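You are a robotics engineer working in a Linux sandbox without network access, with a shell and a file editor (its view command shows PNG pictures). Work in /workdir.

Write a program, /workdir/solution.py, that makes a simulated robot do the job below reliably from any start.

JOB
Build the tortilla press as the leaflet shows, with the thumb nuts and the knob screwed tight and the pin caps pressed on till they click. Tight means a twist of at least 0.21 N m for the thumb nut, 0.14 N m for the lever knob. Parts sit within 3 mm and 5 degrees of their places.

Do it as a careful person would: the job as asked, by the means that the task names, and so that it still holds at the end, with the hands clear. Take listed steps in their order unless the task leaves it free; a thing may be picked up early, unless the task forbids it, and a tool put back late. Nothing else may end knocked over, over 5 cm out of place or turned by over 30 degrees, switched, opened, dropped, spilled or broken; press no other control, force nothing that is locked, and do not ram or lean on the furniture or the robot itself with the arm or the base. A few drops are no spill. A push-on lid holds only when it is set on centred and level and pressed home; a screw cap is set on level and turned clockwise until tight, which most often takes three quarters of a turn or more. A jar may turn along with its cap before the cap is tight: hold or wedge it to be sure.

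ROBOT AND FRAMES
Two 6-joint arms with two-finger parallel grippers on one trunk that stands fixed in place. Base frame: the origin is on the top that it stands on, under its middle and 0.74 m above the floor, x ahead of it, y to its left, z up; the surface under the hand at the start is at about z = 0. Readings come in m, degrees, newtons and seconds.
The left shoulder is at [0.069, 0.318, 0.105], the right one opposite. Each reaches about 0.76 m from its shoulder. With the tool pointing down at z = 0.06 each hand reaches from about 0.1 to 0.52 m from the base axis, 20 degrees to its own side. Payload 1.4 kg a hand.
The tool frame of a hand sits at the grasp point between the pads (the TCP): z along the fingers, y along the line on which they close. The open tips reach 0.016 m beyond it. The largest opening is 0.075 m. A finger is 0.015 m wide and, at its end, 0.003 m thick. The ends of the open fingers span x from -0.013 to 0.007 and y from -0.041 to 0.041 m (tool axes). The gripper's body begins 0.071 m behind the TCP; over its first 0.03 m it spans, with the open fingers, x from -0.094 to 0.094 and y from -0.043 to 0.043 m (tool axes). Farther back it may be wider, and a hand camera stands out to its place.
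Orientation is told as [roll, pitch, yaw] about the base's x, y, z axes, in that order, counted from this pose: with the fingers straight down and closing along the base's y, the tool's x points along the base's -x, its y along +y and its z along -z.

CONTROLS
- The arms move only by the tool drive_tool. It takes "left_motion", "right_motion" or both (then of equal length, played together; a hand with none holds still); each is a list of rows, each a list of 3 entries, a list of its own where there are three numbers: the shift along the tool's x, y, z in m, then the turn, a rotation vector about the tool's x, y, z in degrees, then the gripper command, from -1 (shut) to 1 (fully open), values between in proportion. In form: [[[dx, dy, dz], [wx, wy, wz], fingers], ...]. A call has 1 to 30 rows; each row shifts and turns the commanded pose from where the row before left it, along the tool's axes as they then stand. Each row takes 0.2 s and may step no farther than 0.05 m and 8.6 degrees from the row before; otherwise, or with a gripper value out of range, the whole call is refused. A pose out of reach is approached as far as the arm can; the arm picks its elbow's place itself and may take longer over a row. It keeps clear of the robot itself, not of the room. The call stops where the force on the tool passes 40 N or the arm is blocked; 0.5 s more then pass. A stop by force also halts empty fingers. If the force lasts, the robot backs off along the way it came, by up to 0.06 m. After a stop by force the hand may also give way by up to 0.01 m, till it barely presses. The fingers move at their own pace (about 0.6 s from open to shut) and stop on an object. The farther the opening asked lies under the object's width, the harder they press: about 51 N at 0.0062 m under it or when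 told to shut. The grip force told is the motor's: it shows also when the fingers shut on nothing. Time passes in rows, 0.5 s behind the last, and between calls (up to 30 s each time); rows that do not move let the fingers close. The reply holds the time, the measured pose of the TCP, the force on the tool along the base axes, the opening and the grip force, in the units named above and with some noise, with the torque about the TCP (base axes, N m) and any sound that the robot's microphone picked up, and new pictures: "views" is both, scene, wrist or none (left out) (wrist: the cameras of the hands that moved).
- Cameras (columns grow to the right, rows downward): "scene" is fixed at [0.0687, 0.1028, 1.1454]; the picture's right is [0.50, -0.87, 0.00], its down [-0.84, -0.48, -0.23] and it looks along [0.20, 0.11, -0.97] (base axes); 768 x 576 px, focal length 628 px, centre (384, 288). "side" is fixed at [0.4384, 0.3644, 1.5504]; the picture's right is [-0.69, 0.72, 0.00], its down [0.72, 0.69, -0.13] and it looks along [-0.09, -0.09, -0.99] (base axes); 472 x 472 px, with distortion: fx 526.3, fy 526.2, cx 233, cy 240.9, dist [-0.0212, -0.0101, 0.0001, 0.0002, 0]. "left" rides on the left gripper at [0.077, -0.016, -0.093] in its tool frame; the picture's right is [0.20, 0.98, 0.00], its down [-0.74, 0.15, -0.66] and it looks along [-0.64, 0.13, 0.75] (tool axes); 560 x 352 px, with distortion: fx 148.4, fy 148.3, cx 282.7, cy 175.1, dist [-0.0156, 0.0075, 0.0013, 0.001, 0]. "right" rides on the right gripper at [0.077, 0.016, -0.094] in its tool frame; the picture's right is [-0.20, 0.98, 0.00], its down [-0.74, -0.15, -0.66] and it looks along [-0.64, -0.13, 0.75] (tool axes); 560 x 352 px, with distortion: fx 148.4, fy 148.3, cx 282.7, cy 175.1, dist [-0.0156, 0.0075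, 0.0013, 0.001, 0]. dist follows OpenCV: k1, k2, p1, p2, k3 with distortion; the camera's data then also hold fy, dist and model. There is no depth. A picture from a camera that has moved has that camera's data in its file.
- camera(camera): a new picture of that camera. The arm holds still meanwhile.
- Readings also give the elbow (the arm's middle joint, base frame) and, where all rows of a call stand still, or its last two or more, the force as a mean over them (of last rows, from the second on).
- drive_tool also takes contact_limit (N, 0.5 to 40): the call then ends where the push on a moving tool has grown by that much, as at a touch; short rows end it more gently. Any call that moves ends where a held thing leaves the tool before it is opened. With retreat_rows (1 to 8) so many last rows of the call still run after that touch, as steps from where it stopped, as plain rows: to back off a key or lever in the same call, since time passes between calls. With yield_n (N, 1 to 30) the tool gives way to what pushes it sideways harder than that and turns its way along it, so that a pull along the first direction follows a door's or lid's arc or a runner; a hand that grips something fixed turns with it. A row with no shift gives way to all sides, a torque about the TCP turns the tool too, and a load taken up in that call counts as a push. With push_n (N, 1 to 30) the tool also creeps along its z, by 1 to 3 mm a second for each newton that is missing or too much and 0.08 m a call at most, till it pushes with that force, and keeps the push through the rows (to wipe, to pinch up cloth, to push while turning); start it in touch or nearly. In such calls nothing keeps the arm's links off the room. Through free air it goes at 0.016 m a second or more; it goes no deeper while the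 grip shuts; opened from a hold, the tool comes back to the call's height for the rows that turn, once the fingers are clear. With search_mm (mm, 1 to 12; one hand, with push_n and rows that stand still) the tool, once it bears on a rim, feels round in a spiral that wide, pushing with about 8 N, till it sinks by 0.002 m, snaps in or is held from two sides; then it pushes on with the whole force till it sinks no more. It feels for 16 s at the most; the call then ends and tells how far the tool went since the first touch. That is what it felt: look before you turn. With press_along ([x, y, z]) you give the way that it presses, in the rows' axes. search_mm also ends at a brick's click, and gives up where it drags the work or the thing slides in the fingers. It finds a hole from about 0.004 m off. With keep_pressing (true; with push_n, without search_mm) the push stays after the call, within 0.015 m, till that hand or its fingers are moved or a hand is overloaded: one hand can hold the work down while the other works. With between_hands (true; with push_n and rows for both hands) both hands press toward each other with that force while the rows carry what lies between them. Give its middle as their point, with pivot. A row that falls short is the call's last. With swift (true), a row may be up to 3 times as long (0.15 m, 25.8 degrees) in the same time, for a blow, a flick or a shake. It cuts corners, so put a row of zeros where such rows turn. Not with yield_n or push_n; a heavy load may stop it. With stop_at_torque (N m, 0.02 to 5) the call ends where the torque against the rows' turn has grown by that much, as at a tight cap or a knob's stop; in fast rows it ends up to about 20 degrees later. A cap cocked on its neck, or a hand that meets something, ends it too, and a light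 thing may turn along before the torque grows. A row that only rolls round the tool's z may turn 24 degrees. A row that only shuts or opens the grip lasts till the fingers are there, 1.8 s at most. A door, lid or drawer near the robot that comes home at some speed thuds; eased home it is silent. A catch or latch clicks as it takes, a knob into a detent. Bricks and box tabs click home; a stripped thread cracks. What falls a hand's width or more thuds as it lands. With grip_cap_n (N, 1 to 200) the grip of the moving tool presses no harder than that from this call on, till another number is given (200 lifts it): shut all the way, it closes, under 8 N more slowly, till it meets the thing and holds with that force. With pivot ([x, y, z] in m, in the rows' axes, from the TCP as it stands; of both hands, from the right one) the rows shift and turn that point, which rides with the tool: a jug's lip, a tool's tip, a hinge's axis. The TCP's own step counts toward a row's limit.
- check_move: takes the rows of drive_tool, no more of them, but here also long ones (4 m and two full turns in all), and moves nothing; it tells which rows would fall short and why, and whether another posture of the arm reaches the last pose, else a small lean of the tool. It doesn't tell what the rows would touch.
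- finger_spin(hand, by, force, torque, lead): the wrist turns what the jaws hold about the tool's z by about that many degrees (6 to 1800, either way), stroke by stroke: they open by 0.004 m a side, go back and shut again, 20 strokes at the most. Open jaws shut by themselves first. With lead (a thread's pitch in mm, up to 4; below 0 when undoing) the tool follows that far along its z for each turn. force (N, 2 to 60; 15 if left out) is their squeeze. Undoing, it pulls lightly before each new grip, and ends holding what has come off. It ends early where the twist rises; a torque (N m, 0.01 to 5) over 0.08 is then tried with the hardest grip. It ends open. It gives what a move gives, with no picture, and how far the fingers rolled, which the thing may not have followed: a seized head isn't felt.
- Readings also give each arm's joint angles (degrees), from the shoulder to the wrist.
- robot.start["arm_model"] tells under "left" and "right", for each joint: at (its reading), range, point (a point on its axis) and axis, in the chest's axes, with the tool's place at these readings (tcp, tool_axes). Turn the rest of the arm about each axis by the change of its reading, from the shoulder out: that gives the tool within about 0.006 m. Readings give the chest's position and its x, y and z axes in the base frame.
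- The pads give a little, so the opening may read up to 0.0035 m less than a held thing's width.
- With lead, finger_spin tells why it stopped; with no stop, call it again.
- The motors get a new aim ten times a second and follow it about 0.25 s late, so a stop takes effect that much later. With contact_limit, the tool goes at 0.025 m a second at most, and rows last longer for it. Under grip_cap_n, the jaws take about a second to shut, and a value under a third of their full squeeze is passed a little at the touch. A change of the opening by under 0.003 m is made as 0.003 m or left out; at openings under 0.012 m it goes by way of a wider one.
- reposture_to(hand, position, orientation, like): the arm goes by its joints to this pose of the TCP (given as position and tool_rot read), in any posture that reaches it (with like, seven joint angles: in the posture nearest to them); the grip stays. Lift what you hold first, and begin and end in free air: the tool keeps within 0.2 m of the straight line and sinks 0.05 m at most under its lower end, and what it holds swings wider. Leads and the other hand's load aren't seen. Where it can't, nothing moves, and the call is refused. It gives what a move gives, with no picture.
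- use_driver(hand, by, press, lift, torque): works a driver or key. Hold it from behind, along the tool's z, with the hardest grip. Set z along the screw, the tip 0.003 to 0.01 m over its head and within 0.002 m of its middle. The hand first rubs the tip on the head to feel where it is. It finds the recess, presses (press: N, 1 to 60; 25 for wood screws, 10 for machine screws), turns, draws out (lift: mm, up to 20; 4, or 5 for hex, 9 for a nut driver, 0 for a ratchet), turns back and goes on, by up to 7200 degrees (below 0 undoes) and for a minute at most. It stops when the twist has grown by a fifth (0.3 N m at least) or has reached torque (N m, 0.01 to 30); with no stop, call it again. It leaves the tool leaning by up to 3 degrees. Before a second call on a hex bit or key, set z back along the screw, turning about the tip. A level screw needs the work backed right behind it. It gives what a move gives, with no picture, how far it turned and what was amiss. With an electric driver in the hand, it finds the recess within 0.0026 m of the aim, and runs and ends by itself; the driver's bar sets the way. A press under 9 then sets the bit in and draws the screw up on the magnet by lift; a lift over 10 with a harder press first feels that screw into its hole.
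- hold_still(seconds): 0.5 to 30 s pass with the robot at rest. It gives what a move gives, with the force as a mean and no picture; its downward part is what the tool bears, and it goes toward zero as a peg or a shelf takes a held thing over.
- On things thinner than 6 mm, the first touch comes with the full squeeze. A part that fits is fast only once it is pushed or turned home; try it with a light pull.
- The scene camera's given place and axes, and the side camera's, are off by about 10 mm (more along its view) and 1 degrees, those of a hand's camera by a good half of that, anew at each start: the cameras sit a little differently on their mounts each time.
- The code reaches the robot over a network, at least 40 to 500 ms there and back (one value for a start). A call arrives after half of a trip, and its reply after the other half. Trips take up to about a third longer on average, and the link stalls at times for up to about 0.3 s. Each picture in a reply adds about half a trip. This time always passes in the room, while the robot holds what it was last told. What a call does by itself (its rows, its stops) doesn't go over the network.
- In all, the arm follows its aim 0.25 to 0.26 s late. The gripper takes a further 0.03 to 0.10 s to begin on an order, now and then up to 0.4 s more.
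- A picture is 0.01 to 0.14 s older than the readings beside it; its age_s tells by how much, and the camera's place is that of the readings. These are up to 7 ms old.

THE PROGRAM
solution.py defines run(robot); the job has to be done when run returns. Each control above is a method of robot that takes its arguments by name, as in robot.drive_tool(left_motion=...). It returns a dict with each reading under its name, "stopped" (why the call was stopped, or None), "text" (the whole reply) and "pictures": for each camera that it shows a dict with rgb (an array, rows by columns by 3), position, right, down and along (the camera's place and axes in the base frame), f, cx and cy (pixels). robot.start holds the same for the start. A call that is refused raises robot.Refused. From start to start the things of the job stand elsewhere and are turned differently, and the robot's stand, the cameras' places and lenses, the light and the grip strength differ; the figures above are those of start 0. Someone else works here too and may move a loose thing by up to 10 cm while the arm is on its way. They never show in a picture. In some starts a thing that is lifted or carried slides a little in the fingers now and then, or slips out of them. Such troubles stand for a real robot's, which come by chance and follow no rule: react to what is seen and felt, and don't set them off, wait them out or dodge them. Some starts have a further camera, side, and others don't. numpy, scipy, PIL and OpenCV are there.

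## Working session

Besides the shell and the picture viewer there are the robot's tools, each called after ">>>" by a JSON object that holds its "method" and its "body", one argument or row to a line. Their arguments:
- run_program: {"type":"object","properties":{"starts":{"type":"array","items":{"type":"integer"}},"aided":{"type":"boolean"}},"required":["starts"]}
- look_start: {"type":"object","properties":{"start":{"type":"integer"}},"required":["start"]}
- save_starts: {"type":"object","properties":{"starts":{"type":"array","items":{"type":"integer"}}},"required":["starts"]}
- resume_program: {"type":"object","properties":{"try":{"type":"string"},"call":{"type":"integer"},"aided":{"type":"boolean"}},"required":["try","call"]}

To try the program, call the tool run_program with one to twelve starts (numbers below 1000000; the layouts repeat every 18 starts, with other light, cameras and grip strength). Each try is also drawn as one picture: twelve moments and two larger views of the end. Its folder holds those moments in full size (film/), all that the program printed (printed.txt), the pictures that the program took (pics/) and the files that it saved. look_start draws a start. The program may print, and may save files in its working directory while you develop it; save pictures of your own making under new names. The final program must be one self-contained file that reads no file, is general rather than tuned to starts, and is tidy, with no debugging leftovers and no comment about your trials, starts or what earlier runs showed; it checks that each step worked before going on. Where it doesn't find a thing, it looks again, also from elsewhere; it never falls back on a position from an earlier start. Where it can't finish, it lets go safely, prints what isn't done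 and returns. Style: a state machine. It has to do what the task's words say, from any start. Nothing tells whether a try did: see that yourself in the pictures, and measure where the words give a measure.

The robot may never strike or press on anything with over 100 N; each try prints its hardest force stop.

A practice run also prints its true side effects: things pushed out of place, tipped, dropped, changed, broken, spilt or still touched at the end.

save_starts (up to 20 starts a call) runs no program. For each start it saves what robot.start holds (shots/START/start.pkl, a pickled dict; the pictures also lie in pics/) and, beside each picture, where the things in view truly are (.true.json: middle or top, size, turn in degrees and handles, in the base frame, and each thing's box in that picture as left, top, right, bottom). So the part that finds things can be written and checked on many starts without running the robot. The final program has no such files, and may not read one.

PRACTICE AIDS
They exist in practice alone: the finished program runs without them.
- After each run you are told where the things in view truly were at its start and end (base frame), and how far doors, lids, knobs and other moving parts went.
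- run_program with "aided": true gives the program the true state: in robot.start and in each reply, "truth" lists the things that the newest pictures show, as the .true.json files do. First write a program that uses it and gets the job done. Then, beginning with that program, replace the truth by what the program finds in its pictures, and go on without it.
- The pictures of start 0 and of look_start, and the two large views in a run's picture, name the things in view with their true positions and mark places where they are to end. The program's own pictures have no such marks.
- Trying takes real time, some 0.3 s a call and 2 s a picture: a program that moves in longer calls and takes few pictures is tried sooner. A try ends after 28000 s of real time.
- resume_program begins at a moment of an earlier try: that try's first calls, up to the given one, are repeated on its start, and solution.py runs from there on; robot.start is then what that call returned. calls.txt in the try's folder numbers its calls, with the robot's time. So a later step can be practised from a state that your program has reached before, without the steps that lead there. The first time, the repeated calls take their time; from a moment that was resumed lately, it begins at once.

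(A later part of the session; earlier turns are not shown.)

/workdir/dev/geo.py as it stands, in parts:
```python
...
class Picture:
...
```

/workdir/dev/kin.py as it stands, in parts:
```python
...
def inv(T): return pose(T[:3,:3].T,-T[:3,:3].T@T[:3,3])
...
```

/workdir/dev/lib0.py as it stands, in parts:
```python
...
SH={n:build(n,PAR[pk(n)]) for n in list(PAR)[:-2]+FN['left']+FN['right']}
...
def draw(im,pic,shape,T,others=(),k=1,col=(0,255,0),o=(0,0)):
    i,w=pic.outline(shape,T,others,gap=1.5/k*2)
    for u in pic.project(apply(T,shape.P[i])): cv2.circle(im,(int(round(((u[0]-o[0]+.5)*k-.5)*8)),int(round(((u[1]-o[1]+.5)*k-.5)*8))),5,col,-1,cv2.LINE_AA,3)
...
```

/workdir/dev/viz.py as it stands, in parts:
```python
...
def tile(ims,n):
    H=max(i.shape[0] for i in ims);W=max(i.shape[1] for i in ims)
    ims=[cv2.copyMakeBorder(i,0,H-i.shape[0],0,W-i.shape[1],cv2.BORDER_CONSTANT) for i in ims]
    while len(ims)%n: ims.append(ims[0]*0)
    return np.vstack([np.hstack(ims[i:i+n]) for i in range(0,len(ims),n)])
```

```bash
cd /workdir; ls; ls dev
```

```text
dev
pics
runs
shots
solution.py
start0
tmp
cams.pkl
e1.py
e2.py
e2b.py
e3.py
e4.py
e4b.py
exp_base.py
fit.py
geo.py
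kin.py
lib0.py
mounts.pkl
par.json
parts_p.py
plan0.py
t_ba_f.py
t_cam.py
t_crop.py
t_fing.py
t_kin0.py
t_m.py
t_m2.py
t_ov.py
t_ov2.py
viz.py
```

```bash
cd /workdir/dev; cat kin.py exp_base.py plan0.py
```

```text
import numpy as np, cv2
from scipy.spatial.transform import Rotation
DOWN=np.diag([-1.,1.,-1.])
def rot(v): return cv2.Rodrigues(np.asarray(v,float).reshape(3))[0]
def rotvec(R): return Rotation.from_matrix(R).as_rotvec()
def rx(a): return rot([np.radians(a),0,0])
def ry(a): return rot([0,np.radians(a),0])
def rz(a): return rot([0,0,np.radians(a)])
def pose(R=None,p=(0,0,0)):
    T=np.eye(4)
    if R is not None: T[:3,:3]=R
    T[:3,3]=p
    return T
def inv(T): return pose(T[:3,:3].T,-T[:3,:3].T@T[:3,3])
def rpy2R(a): return rz(a[2])@ry(a[1])@rx(a[0])@DOWN
def R2rpy(R): return Rotation.from_matrix(R@DOWN).as_euler('xyz',degrees=True)
SIDE={'left':1,'right':-1}
LO={'left':np.array([-173,-88,-88,-88,-88,-118.]),'right':np.array([-148,-88,-88,-88,-88,-118.])}
HI={'left':np.array([148,118,85,88,88,118.]),'right':np.array([173,118,85,88,88,118.])}
TOOL0=np.array([[0,0,1.],[0,1,0],[-1,0,0]])
def canon(h,j):
    s=-SIDE[h]
    return np.array([s*j[0],j[1],j[3]-90,j[4],-s*(j[5]-90),s*j[6]])
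def uncanon(h,q):
    s=-SIDE[h]
    return [s*q[0],q[1],0.,q[2]+90,q[3],90-s*q[4],s*q[5]]
def chain(h,q):
    T=pose(rz(q[0]),(0.06,0.3*SIDE[h],0.105)); out=[T]
    for R,p in ((ry(q[1]),(0.02,0,0)),(ry(q[2]),(0,0,0.264)),(ry(q[3]),(0.245,0,0.06)),(rz(q[4]),(0.074,0,0)),(rx(q[5]),(0,0,0)),(TOOL0,(0.1663,0,-0.044))):
        T=T@pose(R,p); out.append(T)
    return out
def fk(h,q): return chain(h,q)[-1]
def ik(h,T):
    R=T[:3,:3]; W=T[:3,3]-R@[0.044,0,0.1663]-[0.06,0.3*SIDE[h],0.105]
    q1=np.arctan2(W[1],W[0]); r=np.hypot(W[0],W[1])-0.02
    M=rz(-np.degrees(q1))@R@TOOL0.T
    q5=np.arcsin(np.clip(M[1,0],-1,1)); ph=np.arctan2(-M[2,0],M[0,0]); q6=np.arctan2(-M[1,2],M[1,1])
    x=r-0.074*np.cos(ph); z=W[2]+0.074*np.sin(ph)
    a,b=0.264,np.hypot(0.245,0.06); d=np.hypot(x,z)
    if d>a+b-1e-6 or d<0.03: return None
    q2=np.arctan2(x,z)-np.arccos((a*a+d*d-b*b)/(2*a*d))
    q3=np.pi/2-np.arccos((a*a+b*b-d*d)/(2*a*b))+np.arctan2(0.06,0.245)
    return np.degrees([q1,q2,q3,ph-q2-q3,q5,q6])
def margin(h,T):
    q=ik(h,T)
    if q is None: return -99
    return min((q-LO[h]).min(),(HI[h]-q).min(),q[2]+76.2-10)
import pickle,time
np.set_printoptions(precision=4,suppress=True,linewidth=170)
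LOG=[]
def meas(r,h): return pose(rpy2R(r[h+'_tool_rot']),r[h+'_position'])
def rows_to(A,B,g,ds=0.045,da=8.0,n=None):
    w=rotvec(A[:3,:3].T@B[:3,:3]); d=B[:3,3]-A[:3,3]
    n=n or max(1,int(np.ceil(max(np.linalg.norm(d)/ds,np.degrees(np.linalg.norm(w))/da))))
    rows=[]
    for i in range(n):
        R=A[:3,:3]@rot(w*i/n)
        rows.append([(R.T@d/n).tolist(),np.degrees(w/n).tolist(),g])
    return rows
class X:
    def __init__(s,robot):
        s.robot=robot; s.r=robot.start; s.g={'left':1,'right':1}; LOG.append(('start',{},robot.start))
    def call(s,name,**kw):
        try: r=getattr(s.robot,name)(**kw)
        except s.robot.Refused as e:
            print('REFUSED',name,e); return None
        LOG.append((name,kw,r))
        if 'left_position' in r: s.r=r
        return r
    def show(s,h,tag=''):
        r=s.r; print(tag,'t',r['t'],h,r[h+'_position'],r[h+'_tool_rot'],'F',r[h+'_wrist_force'],'M',r[h+'_wrist_torque'],'w',r[h+'_width'],r[h+'_finger_force'],r['stopped'])
    def rel(s,h,rows,**kw): return s.call('drive_tool',**{h+'_motion':rows},**kw)
    def go(s,h,T,g=None,ds=0.045,**kw):
        if g is not None: s.g[h]=g
        rows=rows_to(meas(s.r,h),T,s.g[h],ds=ds)
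        while rows:
            r=s.rel(h,rows[:30],**kw); rows=rows[30:]
        return r
    def pic(s,c): return s.call('camera',camera=c)
    def save(s): pickle.dump(LOG,open('log.pkl','wb'))
def hand_balls(h,w):
    b=[]
    for s in (-1,1):
        for z,x0,x1,t in ((0.013,-0.006,0.003,0.003),(0,-0.012,0.003,0.006),(-0.015,-0.018,0.003,0.01),(-0.03,-0.025,0.003,0.017),(-0.048,-0.035,0.003,0.025),(-0.064,-0.085,0.003,0.026)):
            for x in np.linspace(x0,x1,2+int((x1-x0)/0.025)):
                for y in (0,t): b.append((x,s*(w/2+y),z,0.003))
    for x in (-0.08,-0.044,-0.008):
        for y in (-0.03,0,0.03): b.append((x,y,-0.087,0.018))
    b+=[(-0.044,0,z,0.032) for z in (-0.11,-0.135,-0.16,-0.185)]
    c=np.array([0.085,-0.0177*SIDE[h],-0.103])
    b.append((*c,0.022))
    for t in (0.25,0.5,0.75): b.append((*(c+(np.array([-0.044,0,-0.12])-c)*t),0.008))
    return np.array(b)
LINK_BALLS=[(1,[(0,0,z,0.045) for z in (0.06,0.12,0.18,0.23)]),(2,[(0,0,0,0.06),(0,0,0.055,0.055)]+[(x,0,0.06,0.04) for x in (0.06,0.11,0.16,0.21)]),(3,[(0,0,0,0.045),(0.03,0,0.06,0.035),(0.074,0,0.04,0.037),(0.074,0,0.075,0.04)])]
def arm_balls(h,q,w):
    C=chain(h,q); out=[]
    for i,b in LINK_BALLS+[(6,hand_balls(h,w))]:
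        b=np.array(b); out.append(np.c_[b[:,:3]@C[i][:3,:3].T+C[i][:3,3],b[:,3]])
    return np.vstack(out)
def box_dist(B,T,half):
    p=np.abs((B[:,:3]-T[:3,3])@T[:3,:3])-half
    return (np.linalg.norm(np.maximum(p,0),axis=1)+np.minimum(p.max(1),0)-B[:,3]).min()
```

```bash
cd /workdir/dev; cat geo.py fit.py
```

```text
def unit(v): return v/np.maximum(np.linalg.norm(v,axis=-1,keepdims=True),1e-12)
def apply(T,P): return np.asarray(P)@T[:3,:3].T+T[:3,3]
def twist(d): return pose(rot(d[3:]),d[:3])
def untwist(T): return np.r_[T[:3,3],rotvec(T[:3,:3])]
def skew(p): return np.array([[0,-p[2],p[1]],[p[2],0,-p[0]],[-p[1],p[0],0]])
def adjoint(T):
    R=T[:3,:3]; return np.block([[R,skew(T[:3,3])@R],[np.zeros((3,3)),R]])
AXES={'z':[0,1,2],'y':[1,2,0],'x':[2,0,1]}
def ring(outline,level,axis='z'):
    o=np.asarray(outline,float); return np.c_[o,np.full(len(o),level)][:,AXES[axis]]
def disc(r,c=(0,0),n=24):
    a=(np.arange(n)+0.5)*2*np.pi/n; return np.c_[np.cos(a),np.sin(a)]*r*(2/(1+np.cos(np.pi/n)))+c
def octagon(flat): return disc(1,n=8)/disc(1,n=8).max()*flat/2
def oblong(u0,u1,v0,v1,r=0):
    out=[]; r=np.broadcast_to(r,4)
    for k,(u,v,su,sv) in enumerate(((u1,v1,-1,-1),(u0,v1,1,-1),(u0,v0,1,1),(u1,v0,-1,1))):
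        a=np.radians(90*k+np.linspace(0,90,5 if r[k] else 1))
        out+=list(np.c_[u+r[k]*(su+np.cos(a)),v+r[k]*(sv+np.sin(a))])
    return np.array(out)
SMOOTH,CREASE,LINE=0,1,2
class Shape:
    def __init__(self,step=1.5):
        self.step=step; self.solids=[]; self.rows=[]; self.clouds=[]
    def edges(self,A,B,N1,N2,kind,weight=1.):
        for a,b,n1,n2,k in zip(A,B,N1,N2,np.broadcast_to(kind,len(A))):
            length=np.linalg.norm(b-a); n=int(length/self.step+0.613)+(length<self.step*0.387)
            for t in (np.arange(n)+0.5)/n: self.rows.append(np.r_[(a+(b-a)*t)/1000,(b-a)/length,n1,n2,k,length/n/1000,weight])
    def loft(self,rings,weight=1.,sharp=40,hide=()):
        G=np.array(rings,float); H=np.roll(G,-1,1); c=G.mean((0,1))
        N=unit(np.cross(H[1:]-G[:-1],G[1:]-H[:-1])); M=(G[1:]+H[1:]+G[:-1]+H[:-1])/4
        N*=np.sign(((M-c)*N).sum((1,2)))[:,None,None]
        ends=[unit(np.cross(g-g.mean(0),h-g.mean(0)).sum(0)) for g,h in ((G[0],H[0]),(G[-1],H[-1]))]
        ends=[e*np.sign(e@(g.mean(0)-c)) for e,g in zip(ends,(G[0],G[-1]))]
        F=np.concatenate([np.broadcast_to(ends[0],G[:1].shape),N,np.broadcast_to(ends[1],G[:1].shape)])
        kind=lambda a,b:((a*b).sum(-1)<np.cos(np.radians(sharp)))*CREASE
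        if weight:
            for i in range(len(G)):
                if i not in hide: self.edges(G[i],H[i],F[i],F[i+1],kind(F[i],F[i+1]),weight)
            for i in range(len(N)): self.edges(G[i],G[i+1],N[i],np.roll(N[i],1,0),kind(N[i],np.roll(N[i],1,0)),weight)
        V=G.reshape(-1,3)/1000; normals=np.vstack([N.reshape(-1,3),ends])
        self.solids.append((normals,(V@normals.T).max(0),V.mean(0),np.linalg.norm(V-V.mean(0),axis=1).max())); self.clouds.append(V)
        return self
    def prism(self,outline,a,b,axis='z',**kw): return self.loft([ring(outline,a,axis),ring(outline,b,axis)],**kw)
    def lathe(self,profile,c=(0,0),axis='z',**kw): return self.loft([ring(disc(r,c),z,axis) for r,z in profile],**kw)
    def mark(self,r,c,level,sign,axis='z',kind=CREASE,n=24,weight=1.):
        G=ring(disc(r,c,n),level,axis); N=ring(np.zeros((n,2)),sign,axis)
        self.edges(G,np.roll(G,-1,0),N,N,kind,weight); return self
    def done(self):
        R=np.array(self.rows).reshape(-1,15)
        self.P,self.Tn,self.N1,self.N2,self.kind,self.length,self.weight=R[:,:3],R[:,3:6],R[:,6:9],R[:,9:12],R[:,12],R[:,13],R[:,14]
        V=np.vstack(self.clouds); self.lo,self.hi=V.min(0),V.max(0); self.middle=(self.lo+self.hi)/2
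        return self
    def facing(self,eye):
        v=eye-self.P; a=(v*self.N1).sum(1)>0; b=(v*self.N2).sum(1)>0
        return np.flatnonzero((a!=b)|(a&(self.kind>0)))
    def hides(self,eye,P,grow=-0.0002):
        out=np.zeros(len(P),bool); v=P-eye; far=np.linalg.norm(v,axis=1); v=v/far[:,None]
        for N,d,c,r in self.solids:
            along=v@(c-eye); i=np.flatnonzero((((c-eye)**2).sum()-along**2<(r+max(grow,0)*2)**2)&(along-r<far)&~out)
            if len(i):
                rate=v[i]@N.T; t=(d+grow-N@eye)/np.where(np.abs(rate)<1e-9,1e-9,rate)
                enter=np.maximum(np.where(rate<0,t,-1).max(1),0); leave=np.minimum(np.where(rate>=0,t,9).min(1),far[i]-0.0003)
                out[i]=enter<leave
        return out
class Picture:
    def __init__(self,d):
        self.rgb=d['rgb']; self.h,self.w=self.rgb.shape[:2]
        self.f=np.array([d['f'],d.get('fy',d['f'])]); self.c=np.array([d['cx'],d['cy']])+CSHIFT; self.dist=np.array(d.get('dist',np.zeros(5)),float)
        self.given=pose(Rotation.from_matrix(np.array([d['right'],d['down'],d['along']]).T).as_matrix(),d['position'])
        self.chroma=cv2.GaussianBlur(self.rgb.astype(np.float32)@OPPONENT.T,(0,0),0.6)
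    def project(self,X):
        z=np.maximum(X[...,2:],1e-3); n=np.clip(X[...,:2]/z,-2.6,2.6); x,y=n[...,0],n[...,1]; r2=x*x+y*y; k1,k2,p1,p2,k3=self.dist
        s=1+r2*(k1+r2*(k2+r2*k3))
        return np.stack([x*s+2*p1*x*y+p2*(r2+2*x*x),y*s+p1*(r2+2*y*y)+2*p2*x*y],-1)*self.f+self.c
    def rays(self,u):
        K=np.array([[self.f[0],0,self.c[0]],[0,self.f[1],self.c[1]],[0,0,1]])
        n=cv2.undistortPointsIter(np.asarray(u,float).reshape(-1,1,2),K,self.dist,None,None,(3,20,1e-6))[:,0]
        return np.c_[n,np.ones(len(n))]
    def inside(self,u,X,m=3): return (X[...,2]>0.02)&(u[...,0]>m)&(u[...,1]>m)&(u[...,0]<self.w-1-m)&(u[...,1]<self.h-1-m)&(np.abs(X[...,:2]).max(-1)<2.5*X[...,2])
    def sample(self,img,u,how=cv2.INTER_LINEAR):
        return cv2.remap(img,u.astype(np.float32),None,how,borderMode=cv2.BORDER_REPLICATE)
    def normals(self,X,Tn):
        t=unit(self.project(X+Tn*1e-4)-self.project(X)); return np.c_[-t[:,1],t[:,0]]
    def outline(self,shape,T,others=(),gap=1.5):
        eye=inv(T)[:3,3]; i=shape.facing(eye); X=apply(T,shape.P[i]); u=self.project(X)
        ok=self.inside(u,X); i,X,u=i[ok],X[ok],u[ok]
        span=np.linalg.norm(self.project(X+shape.Tn[i]@T[:3,:3].T*1e-4)-u,axis=1)*shape.length[i]/1e-4
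        keep=np.diff(np.floor(np.r_[0,np.cumsum(span)]/gap))>0
        i,X,span=i[keep],X[keep],span[keep]
        ok=~shape.hides(eye,shape.P[i])
        for s,U,grow in others:
            V=inv(U); ok[ok]=~s.hides(V[:3,3],apply(V,X[ok]),grow)
        return i[ok],np.clip(span[ok]/gap,1,2)*shape.weight[i[ok]]
    def peaks(self,u,n,line,reach,keep=4):
        s=np.arange(-reach-1.5,reach+1.51,0.5); t=np.c_[n[:,1],-n[:,0]]; mid=u[:,None]+n[:,None]*s[:,None]
        a,b,c=(self.sample(self.chroma,mid+k*t[:,None],cv2.INTER_CUBIC) for k in (-1,0,1))
        p=(a+b+c)/3; step=np.linalg.norm(p[:,4:]-p[:,:-4],axis=2)*0.5+np.linalg.norm(p[:,3:-1]-p[:,1:-3],axis=2)
        g=np.where(line[:,None],2*(p[:,4:,0]+p[:,:-4,0]-2*p[:,2:-2,0]),step)
        cross=np.linalg.norm(c-a,axis=2)[:,3:-3]; l,m,r=g[:,:-2],g[:,1:-1],g[:,2:]
        strength=np.where((m>l)&(m>=r),np.maximum(m-1.5*cross-4,0),0)
        at=s[3:-3]+0.25*(r-l)/np.maximum(2*m-l-r,1e-6)
        k=np.argsort(-strength,axis=1)[:,:keep]
        return np.take_along_axis(at,k,1).clip(-reach-1,reach+1),np.take_along_axis(strength,k,1)
CSHIFT=np.zeros(2)
OPPONENT=np.array([[0.33,0.34,0.33],[0.7,0,-0.7],[-0.4,0.8,-0.4]],np.float32)
def match(at,strength,shift,sigma):
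    good=strength/(strength+20); like=good*np.exp(-0.5*((at-shift[:,None])/sigma)**2)
    k=like.argmax(1)[:,None]; return np.take_along_axis(at,k,1)[:,0]-shift,np.take_along_axis(like,k,1)[:,0]
def edge_jacobian(pic,X,n):
    u=pic.project(X); g=np.stack([((pic.project(X+e*1e-5)-u)*n).sum(1)/1e-5 for e in np.eye(3)],1)
    return np.c_[g,np.cross(X,g)]
def edge_maps(pic,blur):
    if not hasattr(pic,'maps'): pic.maps={}
    if blur not in pic.maps:
        gx,gy=(cv2.Sobel(pic.chroma,cv2.CV_32F,*d)/8 for d in ((1,0),(0,1)))
        xx,xy,yy=(cv2.GaussianBlur((a*b).sum(2),(0,0),0.8) for a,b in ((gx,gx),(gx,gy),(gy,gy)))
        maps=[]
        for a in np.arange(8)*np.pi/4:
            g=np.maximum(np.sqrt(np.maximum((xx-yy)*float(np.cos(a))+2*xy*float(np.sin(a))-0.4*(xx+yy),0)/0.6)-1.5,0); g=g/(g+6)
            k=2*int(blur/2)+1
            maps.append(cv2.GaussianBlur(cv2.dilate(g,np.ones((k,k),np.uint8)),(0,0),blur*0.6)-cv2.blur(g,(6*k+1,6*k+1))*0.7)
        pic.maps[blur]=np.array(maps)
    return pic.maps[blur]
def edge_score(pic,X,Tn,w,moves,blur):
    maps=edge_maps(pic,blur); out=[]
    for M in np.array_split(np.asarray(moves),1+len(moves)*len(X)//200000):
        Y=X@M[:,:3,:3].transpose(0,2,1)+M[:,None,:3,3]; u=pic.project(Y); t=pic.project(Y+Tn@M[:,:3,:3].transpose(0,2,1)*1e-4)-u
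        b=np.round(np.arctan2(t[...,0],-t[...,1])/np.pi*8).astype(int)%8; ok=pic.inside(u,Y,1); v=np.round(u).astype(int)*ok[...,None]
        out.append((maps[b,v[...,1],v[...,0]]*ok)@w/w.sum())
    return np.concatenate(out)
def refine(pic,shapes,poses,cov,blockers=lambda d:[],start=None,rounds=((7,(3.5,2.5,2)),(4,(1.5,1,1)),(2.5,(0.9,0.7,0.7))),grow=None):
    n=len(cov); d=np.zeros(n) if start is None else np.array(start,float); prior=np.linalg.inv(cov)
    for reach,sigmas in rounds:
        Ts=poses(d); D=[poses(d+e*1e-5) for e in np.eye(n)]; J=[];U=[];N=[];W=[];line=[];owner=[];IDX=[]
        extra=blockers(d)
        for b,(s,T) in enumerate(zip(shapes,Ts)):
            i,w=pic.outline(s,T,[(o,V,grow[k] if grow else -0.0002) for k,(o,V) in enumerate(zip(shapes,Ts)) if k!=b]+extra)
            X=apply(T,s.P[i]); nn=pic.normals(X,s.Tn[i]@T[:3,:3].T); Ti=inv(T)
            M=np.array([(x[b]@Ti-np.eye(4))/1e-5 for x in D]); A=np.c_[M[:,:3,3],M[:,2,1],M[:,0,2],M[:,1,0]].T
            J.append(edge_jacobian(pic,X,nn)@A);U.append(pic.project(X));N.append(nn);W.append(w);line.append(s.kind[i]==LINE);owner.append(np.full(len(i),b));IDX.append(i)
        J,U,N,W,line,owner,IDX=map(np.concatenate,(J,U,N,W,line,owner,IDX))
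        if len(U)<6: return None
        pairs=cKDTree(U).query_pairs(3.0,output_type='ndarray'); a,b=pairs.T; off=np.abs(((U[a]-U[b])*N[a]).sum(1))
        close=(off>0.5)&(np.abs((N[a]*N[b]).sum(1))>0.95); crowd=np.ones(len(U)); crowd[pairs[close].ravel()]=0.3; W=W*crowd
        at,strength=pic.peaks(U,N,line,reach); e=np.zeros(n)
        for sigma in sigmas:
            for _ in range(2):
                r,like=match(at,strength,J@e,sigma); w=W*like/(EDGE_NOISE*max(sigma,1))**2
                H=J.T@(J*w[:,None]); e=e+np.linalg.solve(H+prior,J.T@(w*r)-prior@(d+e))
        d=d+e
    r,like=match(at,strength,J@e,0.8)
    F=type('Fit',(),{})(); F.d=d;F.info=H;F.cov=np.linalg.inv(H+prior);F.count=np.bincount(owner,W,len(shapes));F.support=np.bincount(owner,W*like,len(shapes))/np.maximum(F.count,1e-9)
    F.score=(W*like).sum()/W.sum(); F.r,F.like,F.W,F.U,F.N,F.owner,F.idx=r,like,W,U+N*(J@e)[:,None],N,owner,IDX
    return F
EDGE_NOISE=1.0
from scipy.spatial import cKDTree
def grid(*axes): return np.stack(np.meshgrid(*axes,indexing='ij'),-1).reshape(-1,len(axes))
def twists(D):
    M=np.tile(np.eye(4),(len(D),1,1)); M[:,:3,:3]=Rotation.from_rotvec(D[:,3:]).as_matrix(); M[:,:3,3]=D[:,:3]; return M
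BODY=Shape().prism(oblong(-88,5,-46,46),-100,-72,weight=0).lathe([(32,-200),(32,-100)],(-44,0),weight=0).done()
def jaw(k):
    s=Shape(); G=[[(4.5,0,z),(4.5,k*o,z),(b,k*o*0.6,z),(b,0,z)] for z,o,b in ((16,2.5,-8),(-12,7.5,-31),(-51,24,-64),(-72,24,-80))]
    for i in range(3): s.loft(G[i:i+2],weight=0)
    return s.prism(oblong(-12,5,*sorted((k*24,-k*38))),-76,-64,weight=0).done()
JAWS=[jaw(-1),jaw(1)]
def fingers(w): return [pose(None,(0,-w/2,0)),pose(None,(0,w/2,0))]
def hand_blockers(X,w,grow=0.002,with_fingers=True):
    V=inv(X)
    return [(BODY,V,0.003)]+([(s,V@f,grow) for s,f in zip(JAWS,fingers(w))] if with_fingers else [])
```

```bash
cd /workdir/dev; cat parts_p.py lib0.py par.json t_cam.py viz.py
```

```text
PAR={
'base':dict(L=145,W=95,z0=3,z1=25,r=3,xn=-122,yn=56,xf=122,yf=67,rs=3,zs=41,rc=78,xc=0.01),
'hinge':dict(L=84,W=18,t=3,r=5,yh=67,rh=4,g=15.5,o=19.5,e=15,H=49,re=5,zh=36,rp=4.6),
'fork':dict(L=73,W=18,t=3,r=5,yh=56,rh=4,g=15.5,o=19.5,e=15,H=91,re=5,zh=78,rp=4.6),
'plate':dict(L=90,W=90,t=20,r=8,x0=-76,x1=132,w=14,H=50,rr=4,xh=120,zh=35,rp=4.5,p0=-45,p1=5,rg=3.8,zp=62,zb=20.01),
'lever':dict(L=123.5,w=14,H=22,r=3,xh=-112,zh=11,rp=4.5,xs=110,rs=4,zs=33),
'pad':dict(L=40,w=14,H=17,r=4,xh=25,rh=4.3),
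'nut':dict(R=13.7,z0=4,H=15,rb=9,rh=3,R2=12.6,z1=14),
'knob':dict(rn=10,zn=15,R=18,R0=16.5,z0=16.5,z1=27,R2=15.5,z2=31,R3=9,z3=33.3,H=34.2),
'cap':dict(F=22,L=18,rh=4.2),
'pin':dict(F=22,Lh=18,r=4,Lt=46,rt=2.4,Ls=52),
'rest':dict(L=45,W=12,H=13,z=7,a=25.5,b=34.5),
'carrier':dict(x0=4,x1=4.01,x2=4.02,x3=4,o0=2.5,o1=8,o2=23,o3=23.1,z0=15.5,z1=-11,z2=-50,z3=-67,i0=0.01,i1=0.2,i2=-4,b0=1,b1=-6,b2=-45,za=16,zb=13,zc=-45),
'runner':dict(x0=4,x1=4.01,x2=4.02,x3=4,o0=2.5,o1=8,o2=25,o3=25.1,z0=15.5,z1=-11,z2=-54,z3=-61,i0=0.01,i1=0.2,i2=3,b0=1,b1=-6,b2=-40,za=16,zb=13,zc=-45),
}
def build(name,p):
    s=Shape(); v=type('P',(),p)
    if name=='base':
        s.step=2.5
        s.prism(oblong(-v.L,v.L,-v.W,v.W,v.r),v.z0,v.z1).mark(v.rc,(v.xc,0),v.z1,1,kind=LINE,n=96)
        s.step=1.5
        for x,y in ((v.xn,v.yn),(v.xn,-v.yn),(v.xf,v.yf),(v.xf,-v.yf)): s.lathe([(v.rs,v.z1),(v.rs,v.zs-1),(v.rs-0.8,v.zs)],(x,y),sharp=95)
    elif name in('hinge','fork'):
        s.prism(oblong(-v.W,v.W,-v.L,v.L,v.r),0,v.t)
        for k in (-1,1):
            s.mark(v.rh,(0,k*v.yh),v.t,1).prism(oblong(v.t,v.H,-v.e,v.e,(v.re,0,0,v.re)),k*v.g,k*v.o,'y')
            s.mark(v.rp,(v.zh,0),k*v.g,-k,'y').mark(v.rp,(v.zh,0),k*v.o,k,'y')
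    elif name=='plate':
        s.step=2
        s.prism(oblong(-v.L,v.L,-v.W,v.W,v.r),0,v.t).prism(oblong(v.zb,v.H,v.x0,v.x1,(v.rr,v.rr,0,v.rr)),-v.w,v.w,'y')
        s.step=1.2
        for k,x in ((-1,v.p0),(1,v.p1)): s.mark(v.rp,(v.zh,v.xh),k*v.w,k,'y').lathe([(v.rg,v.H),(v.rg,v.zp-1.5),(v.rg-1.2,v.zp)],(x,0),sharp=80)
    elif name=='lever':
        s.prism(oblong(0,v.H,-v.L,v.L,v.r),-v.w,v.w,'y').lathe([(v.rs,v.H),(v.rs,v.zs-1),(v.rs-0.8,v.zs)],(v.xs,0),sharp=80)
        for k in (-1,1): s.mark(v.rp,(v.zh,v.xh),k*v.w,k,'y')
    elif name=='pad':
        s.prism(oblong(-v.L,v.L,-v.w,v.w,v.r),0,v.H)
        for k in (-1,1): s.mark(v.rh,(k*v.xh,0),v.H,1)
    elif name=='nut':
        s.lathe([(v.R,v.z0),(v.R,v.H-0.5)]).lathe([(v.rb,0),(v.rb,v.z0)]).mark(v.rh,(0,0),v.H,1,n=12)
    elif name=='knob':
        s.lathe([(v.rn,0),(v.rn,v.zn)]).lathe([(v.R0,v.zn),(v.R,v.z0),(v.R,v.z1),(v.R2,v.z2),(v.R3,v.z3),(1,v.H)],sharp=70)
    elif name=='cap':
        s.prism(octagon(v.F),-v.L,0,'y').mark(v.rh,(0,0),0,1,'y')
    elif name=='pin':
        s.prism(octagon(v.F),0,v.Lh,'y').lathe([(v.r,0),(v.r,-v.Lt),(v.rt,-v.Ls)],axis='y')
    elif name=='rest':
        s.prism(oblong(-v.L,v.L,-v.W,v.W),0,v.z,hide=(1,))
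        for a,b in ((-v.L,-v.b),(-v.a,v.a),(v.b,v.L)): s.prism(oblong(a,b,-v.W,v.W),v.z,v.H,hide=(0,))
    elif name[:-1] in('carrier','runner'):
        k=-1 if name[-1]=='-' else 1
        outer=np.array([(v.x0,k*v.o0,v.z0),(v.x1,k*v.o1,v.z1),(v.x2,k*v.o2,v.z2),(v.x3,k*v.o3,v.z3)]); inner=np.array([(v.b0,k*v.i0,v.za),(v.b1,k*v.i1,v.zb),(v.b2,k*v.i2,v.zc)])
        for G in (outer,np.vstack([outer[:1],inner])):
            N=np.tile([1.,0,0],(len(G)-1,1)); s.edges(G[:-1],G[1:],N,N,CREASE)
        s.clouds.append(outer/1000)
    return s.done()
import os,pickle,json,sys,time
for _f in ('kin.py','geo.py','parts_p.py'): exec(open('/workdir/dev/'+_f).read())
from viz import *
np.set_printoptions(precision=4,suppress=True,linewidth=170)
if os.path.exists('/workdir/dev/par.json'):
    for k,v in json.load(open('/workdir/dev/par.json')).items(): PAR[k].update({a:b for a,b in v.items() if a in PAR[k]})
def pk(n): return n.strip('+-')
FN={'right':['carrier-','runner+'],'left':['runner-','carrier+']}
SH={n:build(n,PAR[pk(n)]) for n in list(PAR)[:-2]+FN['left']+FN['right']}
RC={'right':np.array([[-0.2017,0.9794,0],[-0.7387,-0.1523,-0.6566],[-0.643,-0.1324,0.7544]]).T,'left':np.array([[0.2030,0.9792,0],[-0.7387,0.1523,-0.6566],[-0.643,0.1324,0.7544]]).T}
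MOUNT={h:pose(Rotation.from_matrix(RC[h]).as_matrix(),(0.0775,-0.016*SIDE[h],-0.0935)) for h in SIDE}
def meas(r,h): return pose(rpy2R(r[h+'_tool_rot']),r[h+'_position'])
def truth_pose(t):
    n=t['name'];c=np.array(t['centre']);y=t['yaw']
    key,dy,off={'press base':('base',90,0),'hinge bracket':('hinge',90,0),'lever bracket':('fork',90,0),'pressing plate':('plate',90,0),'press lever':('lever',90,0),'wear pad':('pad',0,0),'thumb nut':('nut',0,0),'lever knob':('knob',0,0),'pin cap':('cap',0,0),'pivot pin':('pin',0,0),'pin rest':('rest',90,0)}[n]
    if key=='pin': dy=-34
    if key=='cap': dy=30
    R=rz(y+dy); p=c-R@SH[key].middle
    p[2]=0.011 if key in('pin','cap') else 0
    return key,pose(R,p)
def draw(im,pic,shape,T,others=(),k=1,col=(0,255,0),o=(0,0)):
    i,w=pic.outline(shape,T,others,gap=1.5/k*2)
    for u in pic.project(apply(T,shape.P[i])): cv2.circle(im,(int(round(((u[0]-o[0]+.5)*k-.5)*8)),int(round(((u[1]-o[1]+.5)*k-.5)*8))),5,col,-1,cv2.LINE_AA,3)
exec(open('/workdir/dev/fit.py').read())
def fit_mount(pic,h,w,X0=None):
    shapes=[SH[n] for n in FN[h]]; cov=np.diag(np.r_[0.005,0.005,0.01,[0.012]*3]**2)
    poses=lambda d:[inv(MOUNT[h]@twist(d))@f for f in fingers(w)]
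    if X0 is None:
        X=[];Tn=[];W=[]
        for s,T in zip(shapes,poses(np.zeros(6))):
            i,ww=pic.outline(s,T,gap=3); X.append(apply(T,s.P[i]));Tn.append(s.Tn[i]@T[:3,:3].T);W.append(ww)
        G=grid(np.arange(-8,9,1.6)/1000,np.arange(-8,9,1.6)/1000,np.arange(-30,26,2)/1000,[0],[0],[0])
        sc=edge_score(pic,np.vstack(X),np.vstack(Tn),np.concatenate(W),twists(-G),3); starts=G[np.argsort(-sc)[:3]]
    else: starts=[untwist(inv(MOUNT[h])@X0)]
    F=max((refine(pic,shapes,poses,cov,lambda d:hand_blockers(MOUNT[h]@twist(d),w,with_fingers=False),s) for s in starts),key=lambda F:F.score)
    F.X=MOUNT[h]@twist(F.d); return F

def shape_jac(n,keys):
    out={}
    for k in keys:
        for eps in (1e-3,-1e-3):
            s=build(n,{**PAR[pk(n)],k:PAR[pk(n)][k]+eps})
            if s.P.shape==SH[n].P.shape and np.abs(s.P-SH[n].P).max()<1e-4: out[k]=(s.P-SH[n].P)/eps; break
    return out
def save_par(): json.dump(PAR,open('/workdir/dev/par.json','w'))
def rebuild():
    for n in SH: SH[n]=build(n,PAR[pk(n)])
{"base": {"L": 145, "W": 95, "z0": 3, "z1": 25, "r": 3, "xn": -116, "yn": 56, "xf": 121, "yf": 67, "rs": 3, "zs": 41, "rc": 82, "xc": 3}, "hinge": {"L": 84, "W": 18, "t": 3, "r": 5, "yh": 67, "rh": 4, "g": 15.5, "o": 19.5, "e": 15, "H": 49, "re": 5, "zh": 36, "rp": 4.6}, "fork": {"L": 73, "W": 18, "t": 3, "r": 5, "yh": 56, "rh": 4, "g": 15.5, "o": 19.5, "e": 15, "H": 91, "re": 5, "zh": 78, "rp": 4.6}, "plate": {"L": 90, "W": 90, "t": 20, "r": 8, "x0": -76, "x1": 132, "w": 14, "H": 50, "rr": 4, "xh": 120, "zh": 35, "rp": 4.5, "p0": -37, "p1": 11, "rg": 3.8, "zp": 62, "zb": 20.01}, "lever": {"L": 123.5, "w": 14, "H": 22, "r": 3, "xh": -112, "zh": 11, "rp": 4.5, "xs": 110, "rs": 4, "zs": 33}, "pad": {"L": 40, "w": 14, "H": 17, "r": 4, "xh": 25, "rh": 4.3},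 "nut": {"R": 13.7, "z0": 4, "H": 15, "rb": 9, "rh": 3, "R2": 12.6, "z1": 14}, "knob": {"rn": 10, "zn": 15, "R": 18, "R0": 16.5, "z0": 16.5, "z1": 27, "R2": 15.5, "z2": 31, "R3": 9, "z3": 33.3, "H": 34.2}, "cap": {"F": 22, "L": 18, "rh": 4.2}, "pin": {"F": 22, "Lh": 18, "r": 4, "Lt": 46, "rt": 2.4, "Ls": 52}, "rest": {"L": 45, "W": 12, "H": 13, "z": 7, "a": 25.5, "b": 34.5}, "carrier": {"x0": 4.018970202743693, "x1": 4.917098299949653, "x2": 4.554022973454778, "x3": 3.8481964948290965, "o0": 2.7155230022572683, "o1": 7.2257557723638115, "o2": 23.04855395579317, "o3": 23.949652788864647, "z0": 17.644445269384615, "z1": -12.455015543770966, "z2": -49.30981015017419, "z3": -66.99224524469365, "i0": 0.4497453781746465, "i1": -0.10172936895699596, "i2": 2.5535029262178592, "b0": 0.7824839482278554, "b1": -8.509726902598473, "b2": -58.4335122100569, "za": 15.996177536324312, "zb": 13.444651674018779, "zc": -43.29702870296643}, "runner": {"x0": 4.023878312551802, "x1": 4.791966158878336, "x2": 5.056869953405175, "x3": 5.13694873405336, "o0": 2.087223676903299, "o1": 7.673478214225526, "o2": 25.00579915297589, "o3": 24.97229125847383, "z0": 20.453920152691385, "z1": -12.88536708973093, "z2": -54.96999882426009, "z3": -60.99453085047393, "i0": 0.35014284554560404, "i1": 0.1753659334065029, "i2": 2.6834487044950475, "b0": -1.5929346791344328, "b1": -14.693060462293857, "b2": -56.83124873478919, "za": 16.00451665931284, "zb": 6.584397864649158, "zc": -42.99177431868335}}from lib0 import *
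XM=pickle.load(open('mounts.pkl','rb')); out=[]
for run in ('007_start4','007_start13','008_start4','008_start13'):
    L=pickle.load(open(f'../runs/{run}/log.pkl','rb')); s=int(run.split('start')[1])
    for i,(n,k,r) in enumerate(L):
        if not k.get('tag') or k['tag']=='sweep': continue
        h=list(r['pictures'])[0]; pic=Picture(r['pictures'][h]); X=XM[s,h]; w=r[h+'_width']; C=meas(r,h)@X
        objs=[truth_pose(t)+((s,t['name'],tuple(t['centre'])),) for t in r['truth'] if 'leaflet' not in t['name']]
        shapes=[SH[o[0]] for o in objs]; poses=lambda d:[inv(C@twist(d))@o[1] for o in objs]; bl=hand_blockers(X,w)
        Y=[];Tn=[];W=[]
        for sh,T in zip(shapes,poses(np.zeros(6))):
            j,ww=pic.outline(sh,T,bl,gap=12); Y.append(apply(T,sh.P[j]));Tn.append(sh.Tn[j]@T[:3,:3].T);W.append(ww)
        G=grid([-0.008,0,0.008],[-0.008,0,0.008],[-0.006,0.006],*[np.radians(np.arange(-7,7.1,1.4))]*2,np.radians([-4,-2,0,2,4]))
        sc=edge_score(pic,np.vstack(Y),np.vstack(Tn),np.concatenate(W),twists(-G),3); starts=G[np.argsort(-sc)[[0,6]]]
        cov=np.diag(np.r_[[0.01]*3,[0.06]*3]**2)
        F=max((refine(pic,shapes,poses,cov,lambda d:bl,st) for st in starts),key=lambda F:F.score)
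        out.append(dict(run=run,i=i,s=s,h=h,C=C@twist(F.d),objs=objs,tag=k['tag'],score=F.score,w=w,r={a:b for a,b in r.items() if a not in('pictures','text')},pic=r['pictures'][h]))
pickle.dump(out,open('cams.pkl','wb'))
print(np.round([o['score'] for o in out],2))
import cv2,numpy as np
def zoom(im,x0,y0,x1,y1,k,gamma=1.0,grid=20):
    c=cv2.resize(im[y0:y1,x0:x1],None,fx=k,fy=k,interpolation=cv2.INTER_CUBIC)
    if gamma!=1: c=(255*(c/255.)**gamma).astype(np.uint8)
    if grid:
        for x in range((x0//grid+1)*grid,x1,grid):
            X=int((x-x0+.5)*k-.5); cv2.line(c,(X,0),(X,8),(0,255,255),1); cv2.putText(c,str(x),(X-12,20),0,0.4,(0,255,255),1)
            for y in range((y0//grid+1)*grid,y1,grid): cv2.circle(c,(X,int((y-y0+.5)*k-.5)),1,(0,255,255),-1)
        for y in range((y0//grid+1)*grid,y1,grid):
            Y=int((y-y0+.5)*k-.5); cv2.line(c,(0,Y),(8,Y),(0,255,255),1); cv2.putText(c,str(y),(10,Y+4),0,0.4,(0,255,255),1)
    return c
def tile(ims,n):
    H=max(i.shape[0] for i in ims);W=max(i.shape[1] for i in ims)
    ims=[cv2.copyMakeBorder(i,0,H-i.shape[0],0,W-i.shape[1],cv2.BORDER_CONSTANT) for i in ims]
    while len(ims)%n: ims.append(ims[0]*0)
    return np.vstack([np.hstack(ims[i:i+n]) for i in range(0,len(ims),n)])
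```

View /workdir/start0/pics/000_scene.png

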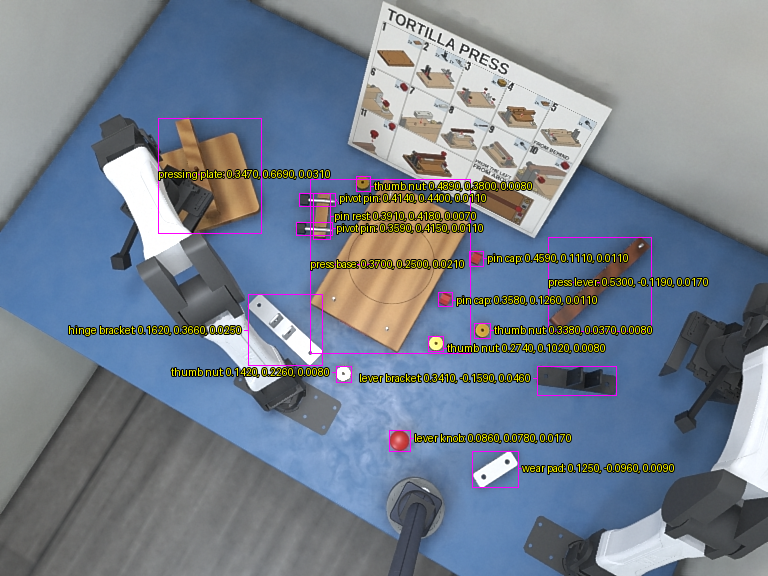

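```bash
cd /workdir/dev; export OMP_NUM_THREADS=1 OPENBLAS_NUM_THREADS=1; ls ../runs; ls ../shots/4 ../shots/4/pics; cat > t_v.py <<'E'
from lib0 import *
O=pickle.load(open('cams.pkl','rb'))
print(len(O)); 
from collections import Counter
print(Counter((o['run'],o['tag']) for o in O))
ims=[]
for o in O[::31]:
    pic=Picture(o['pic']); im=cv2.resize(pic.rgb,None,fx=1.6,fy=1.6,interpolation=cv2.INTER_CUBIC)
    for k,T,_ in o['objs']: draw(im,pic,SH[k],inv(o['C'])@T,k=1.6)
    ims.append(im)
cv2.imwrite('../tmp/a.png',tile(ims,2)[...,::-1])
E
python t_v.py
```

```text
002_start4
003_start4
004_start4
005_start4
006_start4
007_start13
007_start4
008_start13
008_start4
../shots/4:
pics
start.pkl

../shots/4/pics:
000_left.json
000_left.png
000_left.true.json
000_right.json
000_right.png
000_right.true.json
000_scene.json
000_scene.png
000_scene.true.json
000_side.json
000_side.png
000_side.true.json
185
Counter({('007_start4', 'press base'): 22, ('007_start13', 'press base'): 22, ('008_start4', 'press base'): 22, ('008_start13', 'press base'): 22, ('007_start4', 'wear pad'): 7, ('007_start4', 'press lever'): 7, ('007_start13', 'press lever'): 7, ('008_start4', 'hinge bracket'): 7, ('008_start13', 'hinge bracket'): 7, ('008_start13', 'thumb nut'): 7, ('007_start4', 'thumb nut'): 6, ('008_start4', 'pressing plate'): 6, ('007_start13', 'wear pad'): 5, ('008_start13', 'pressing plate'): 5, ('007_start4', 'lever bracket'): 4, ('007_start13', 'thumb nut'): 4, ('007_start13', 'lever knob'): 4, ('008_start4', 'pivot pin'): 4, ('008_start4', 'thumb nut'): 4, ('008_start13', 'pivot pin'): 4, ('007_start4', 'pin cap'): 3, ('007_start4', 'lever knob'): 3, ('007_start13', 'lever bracket'): 3})
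```

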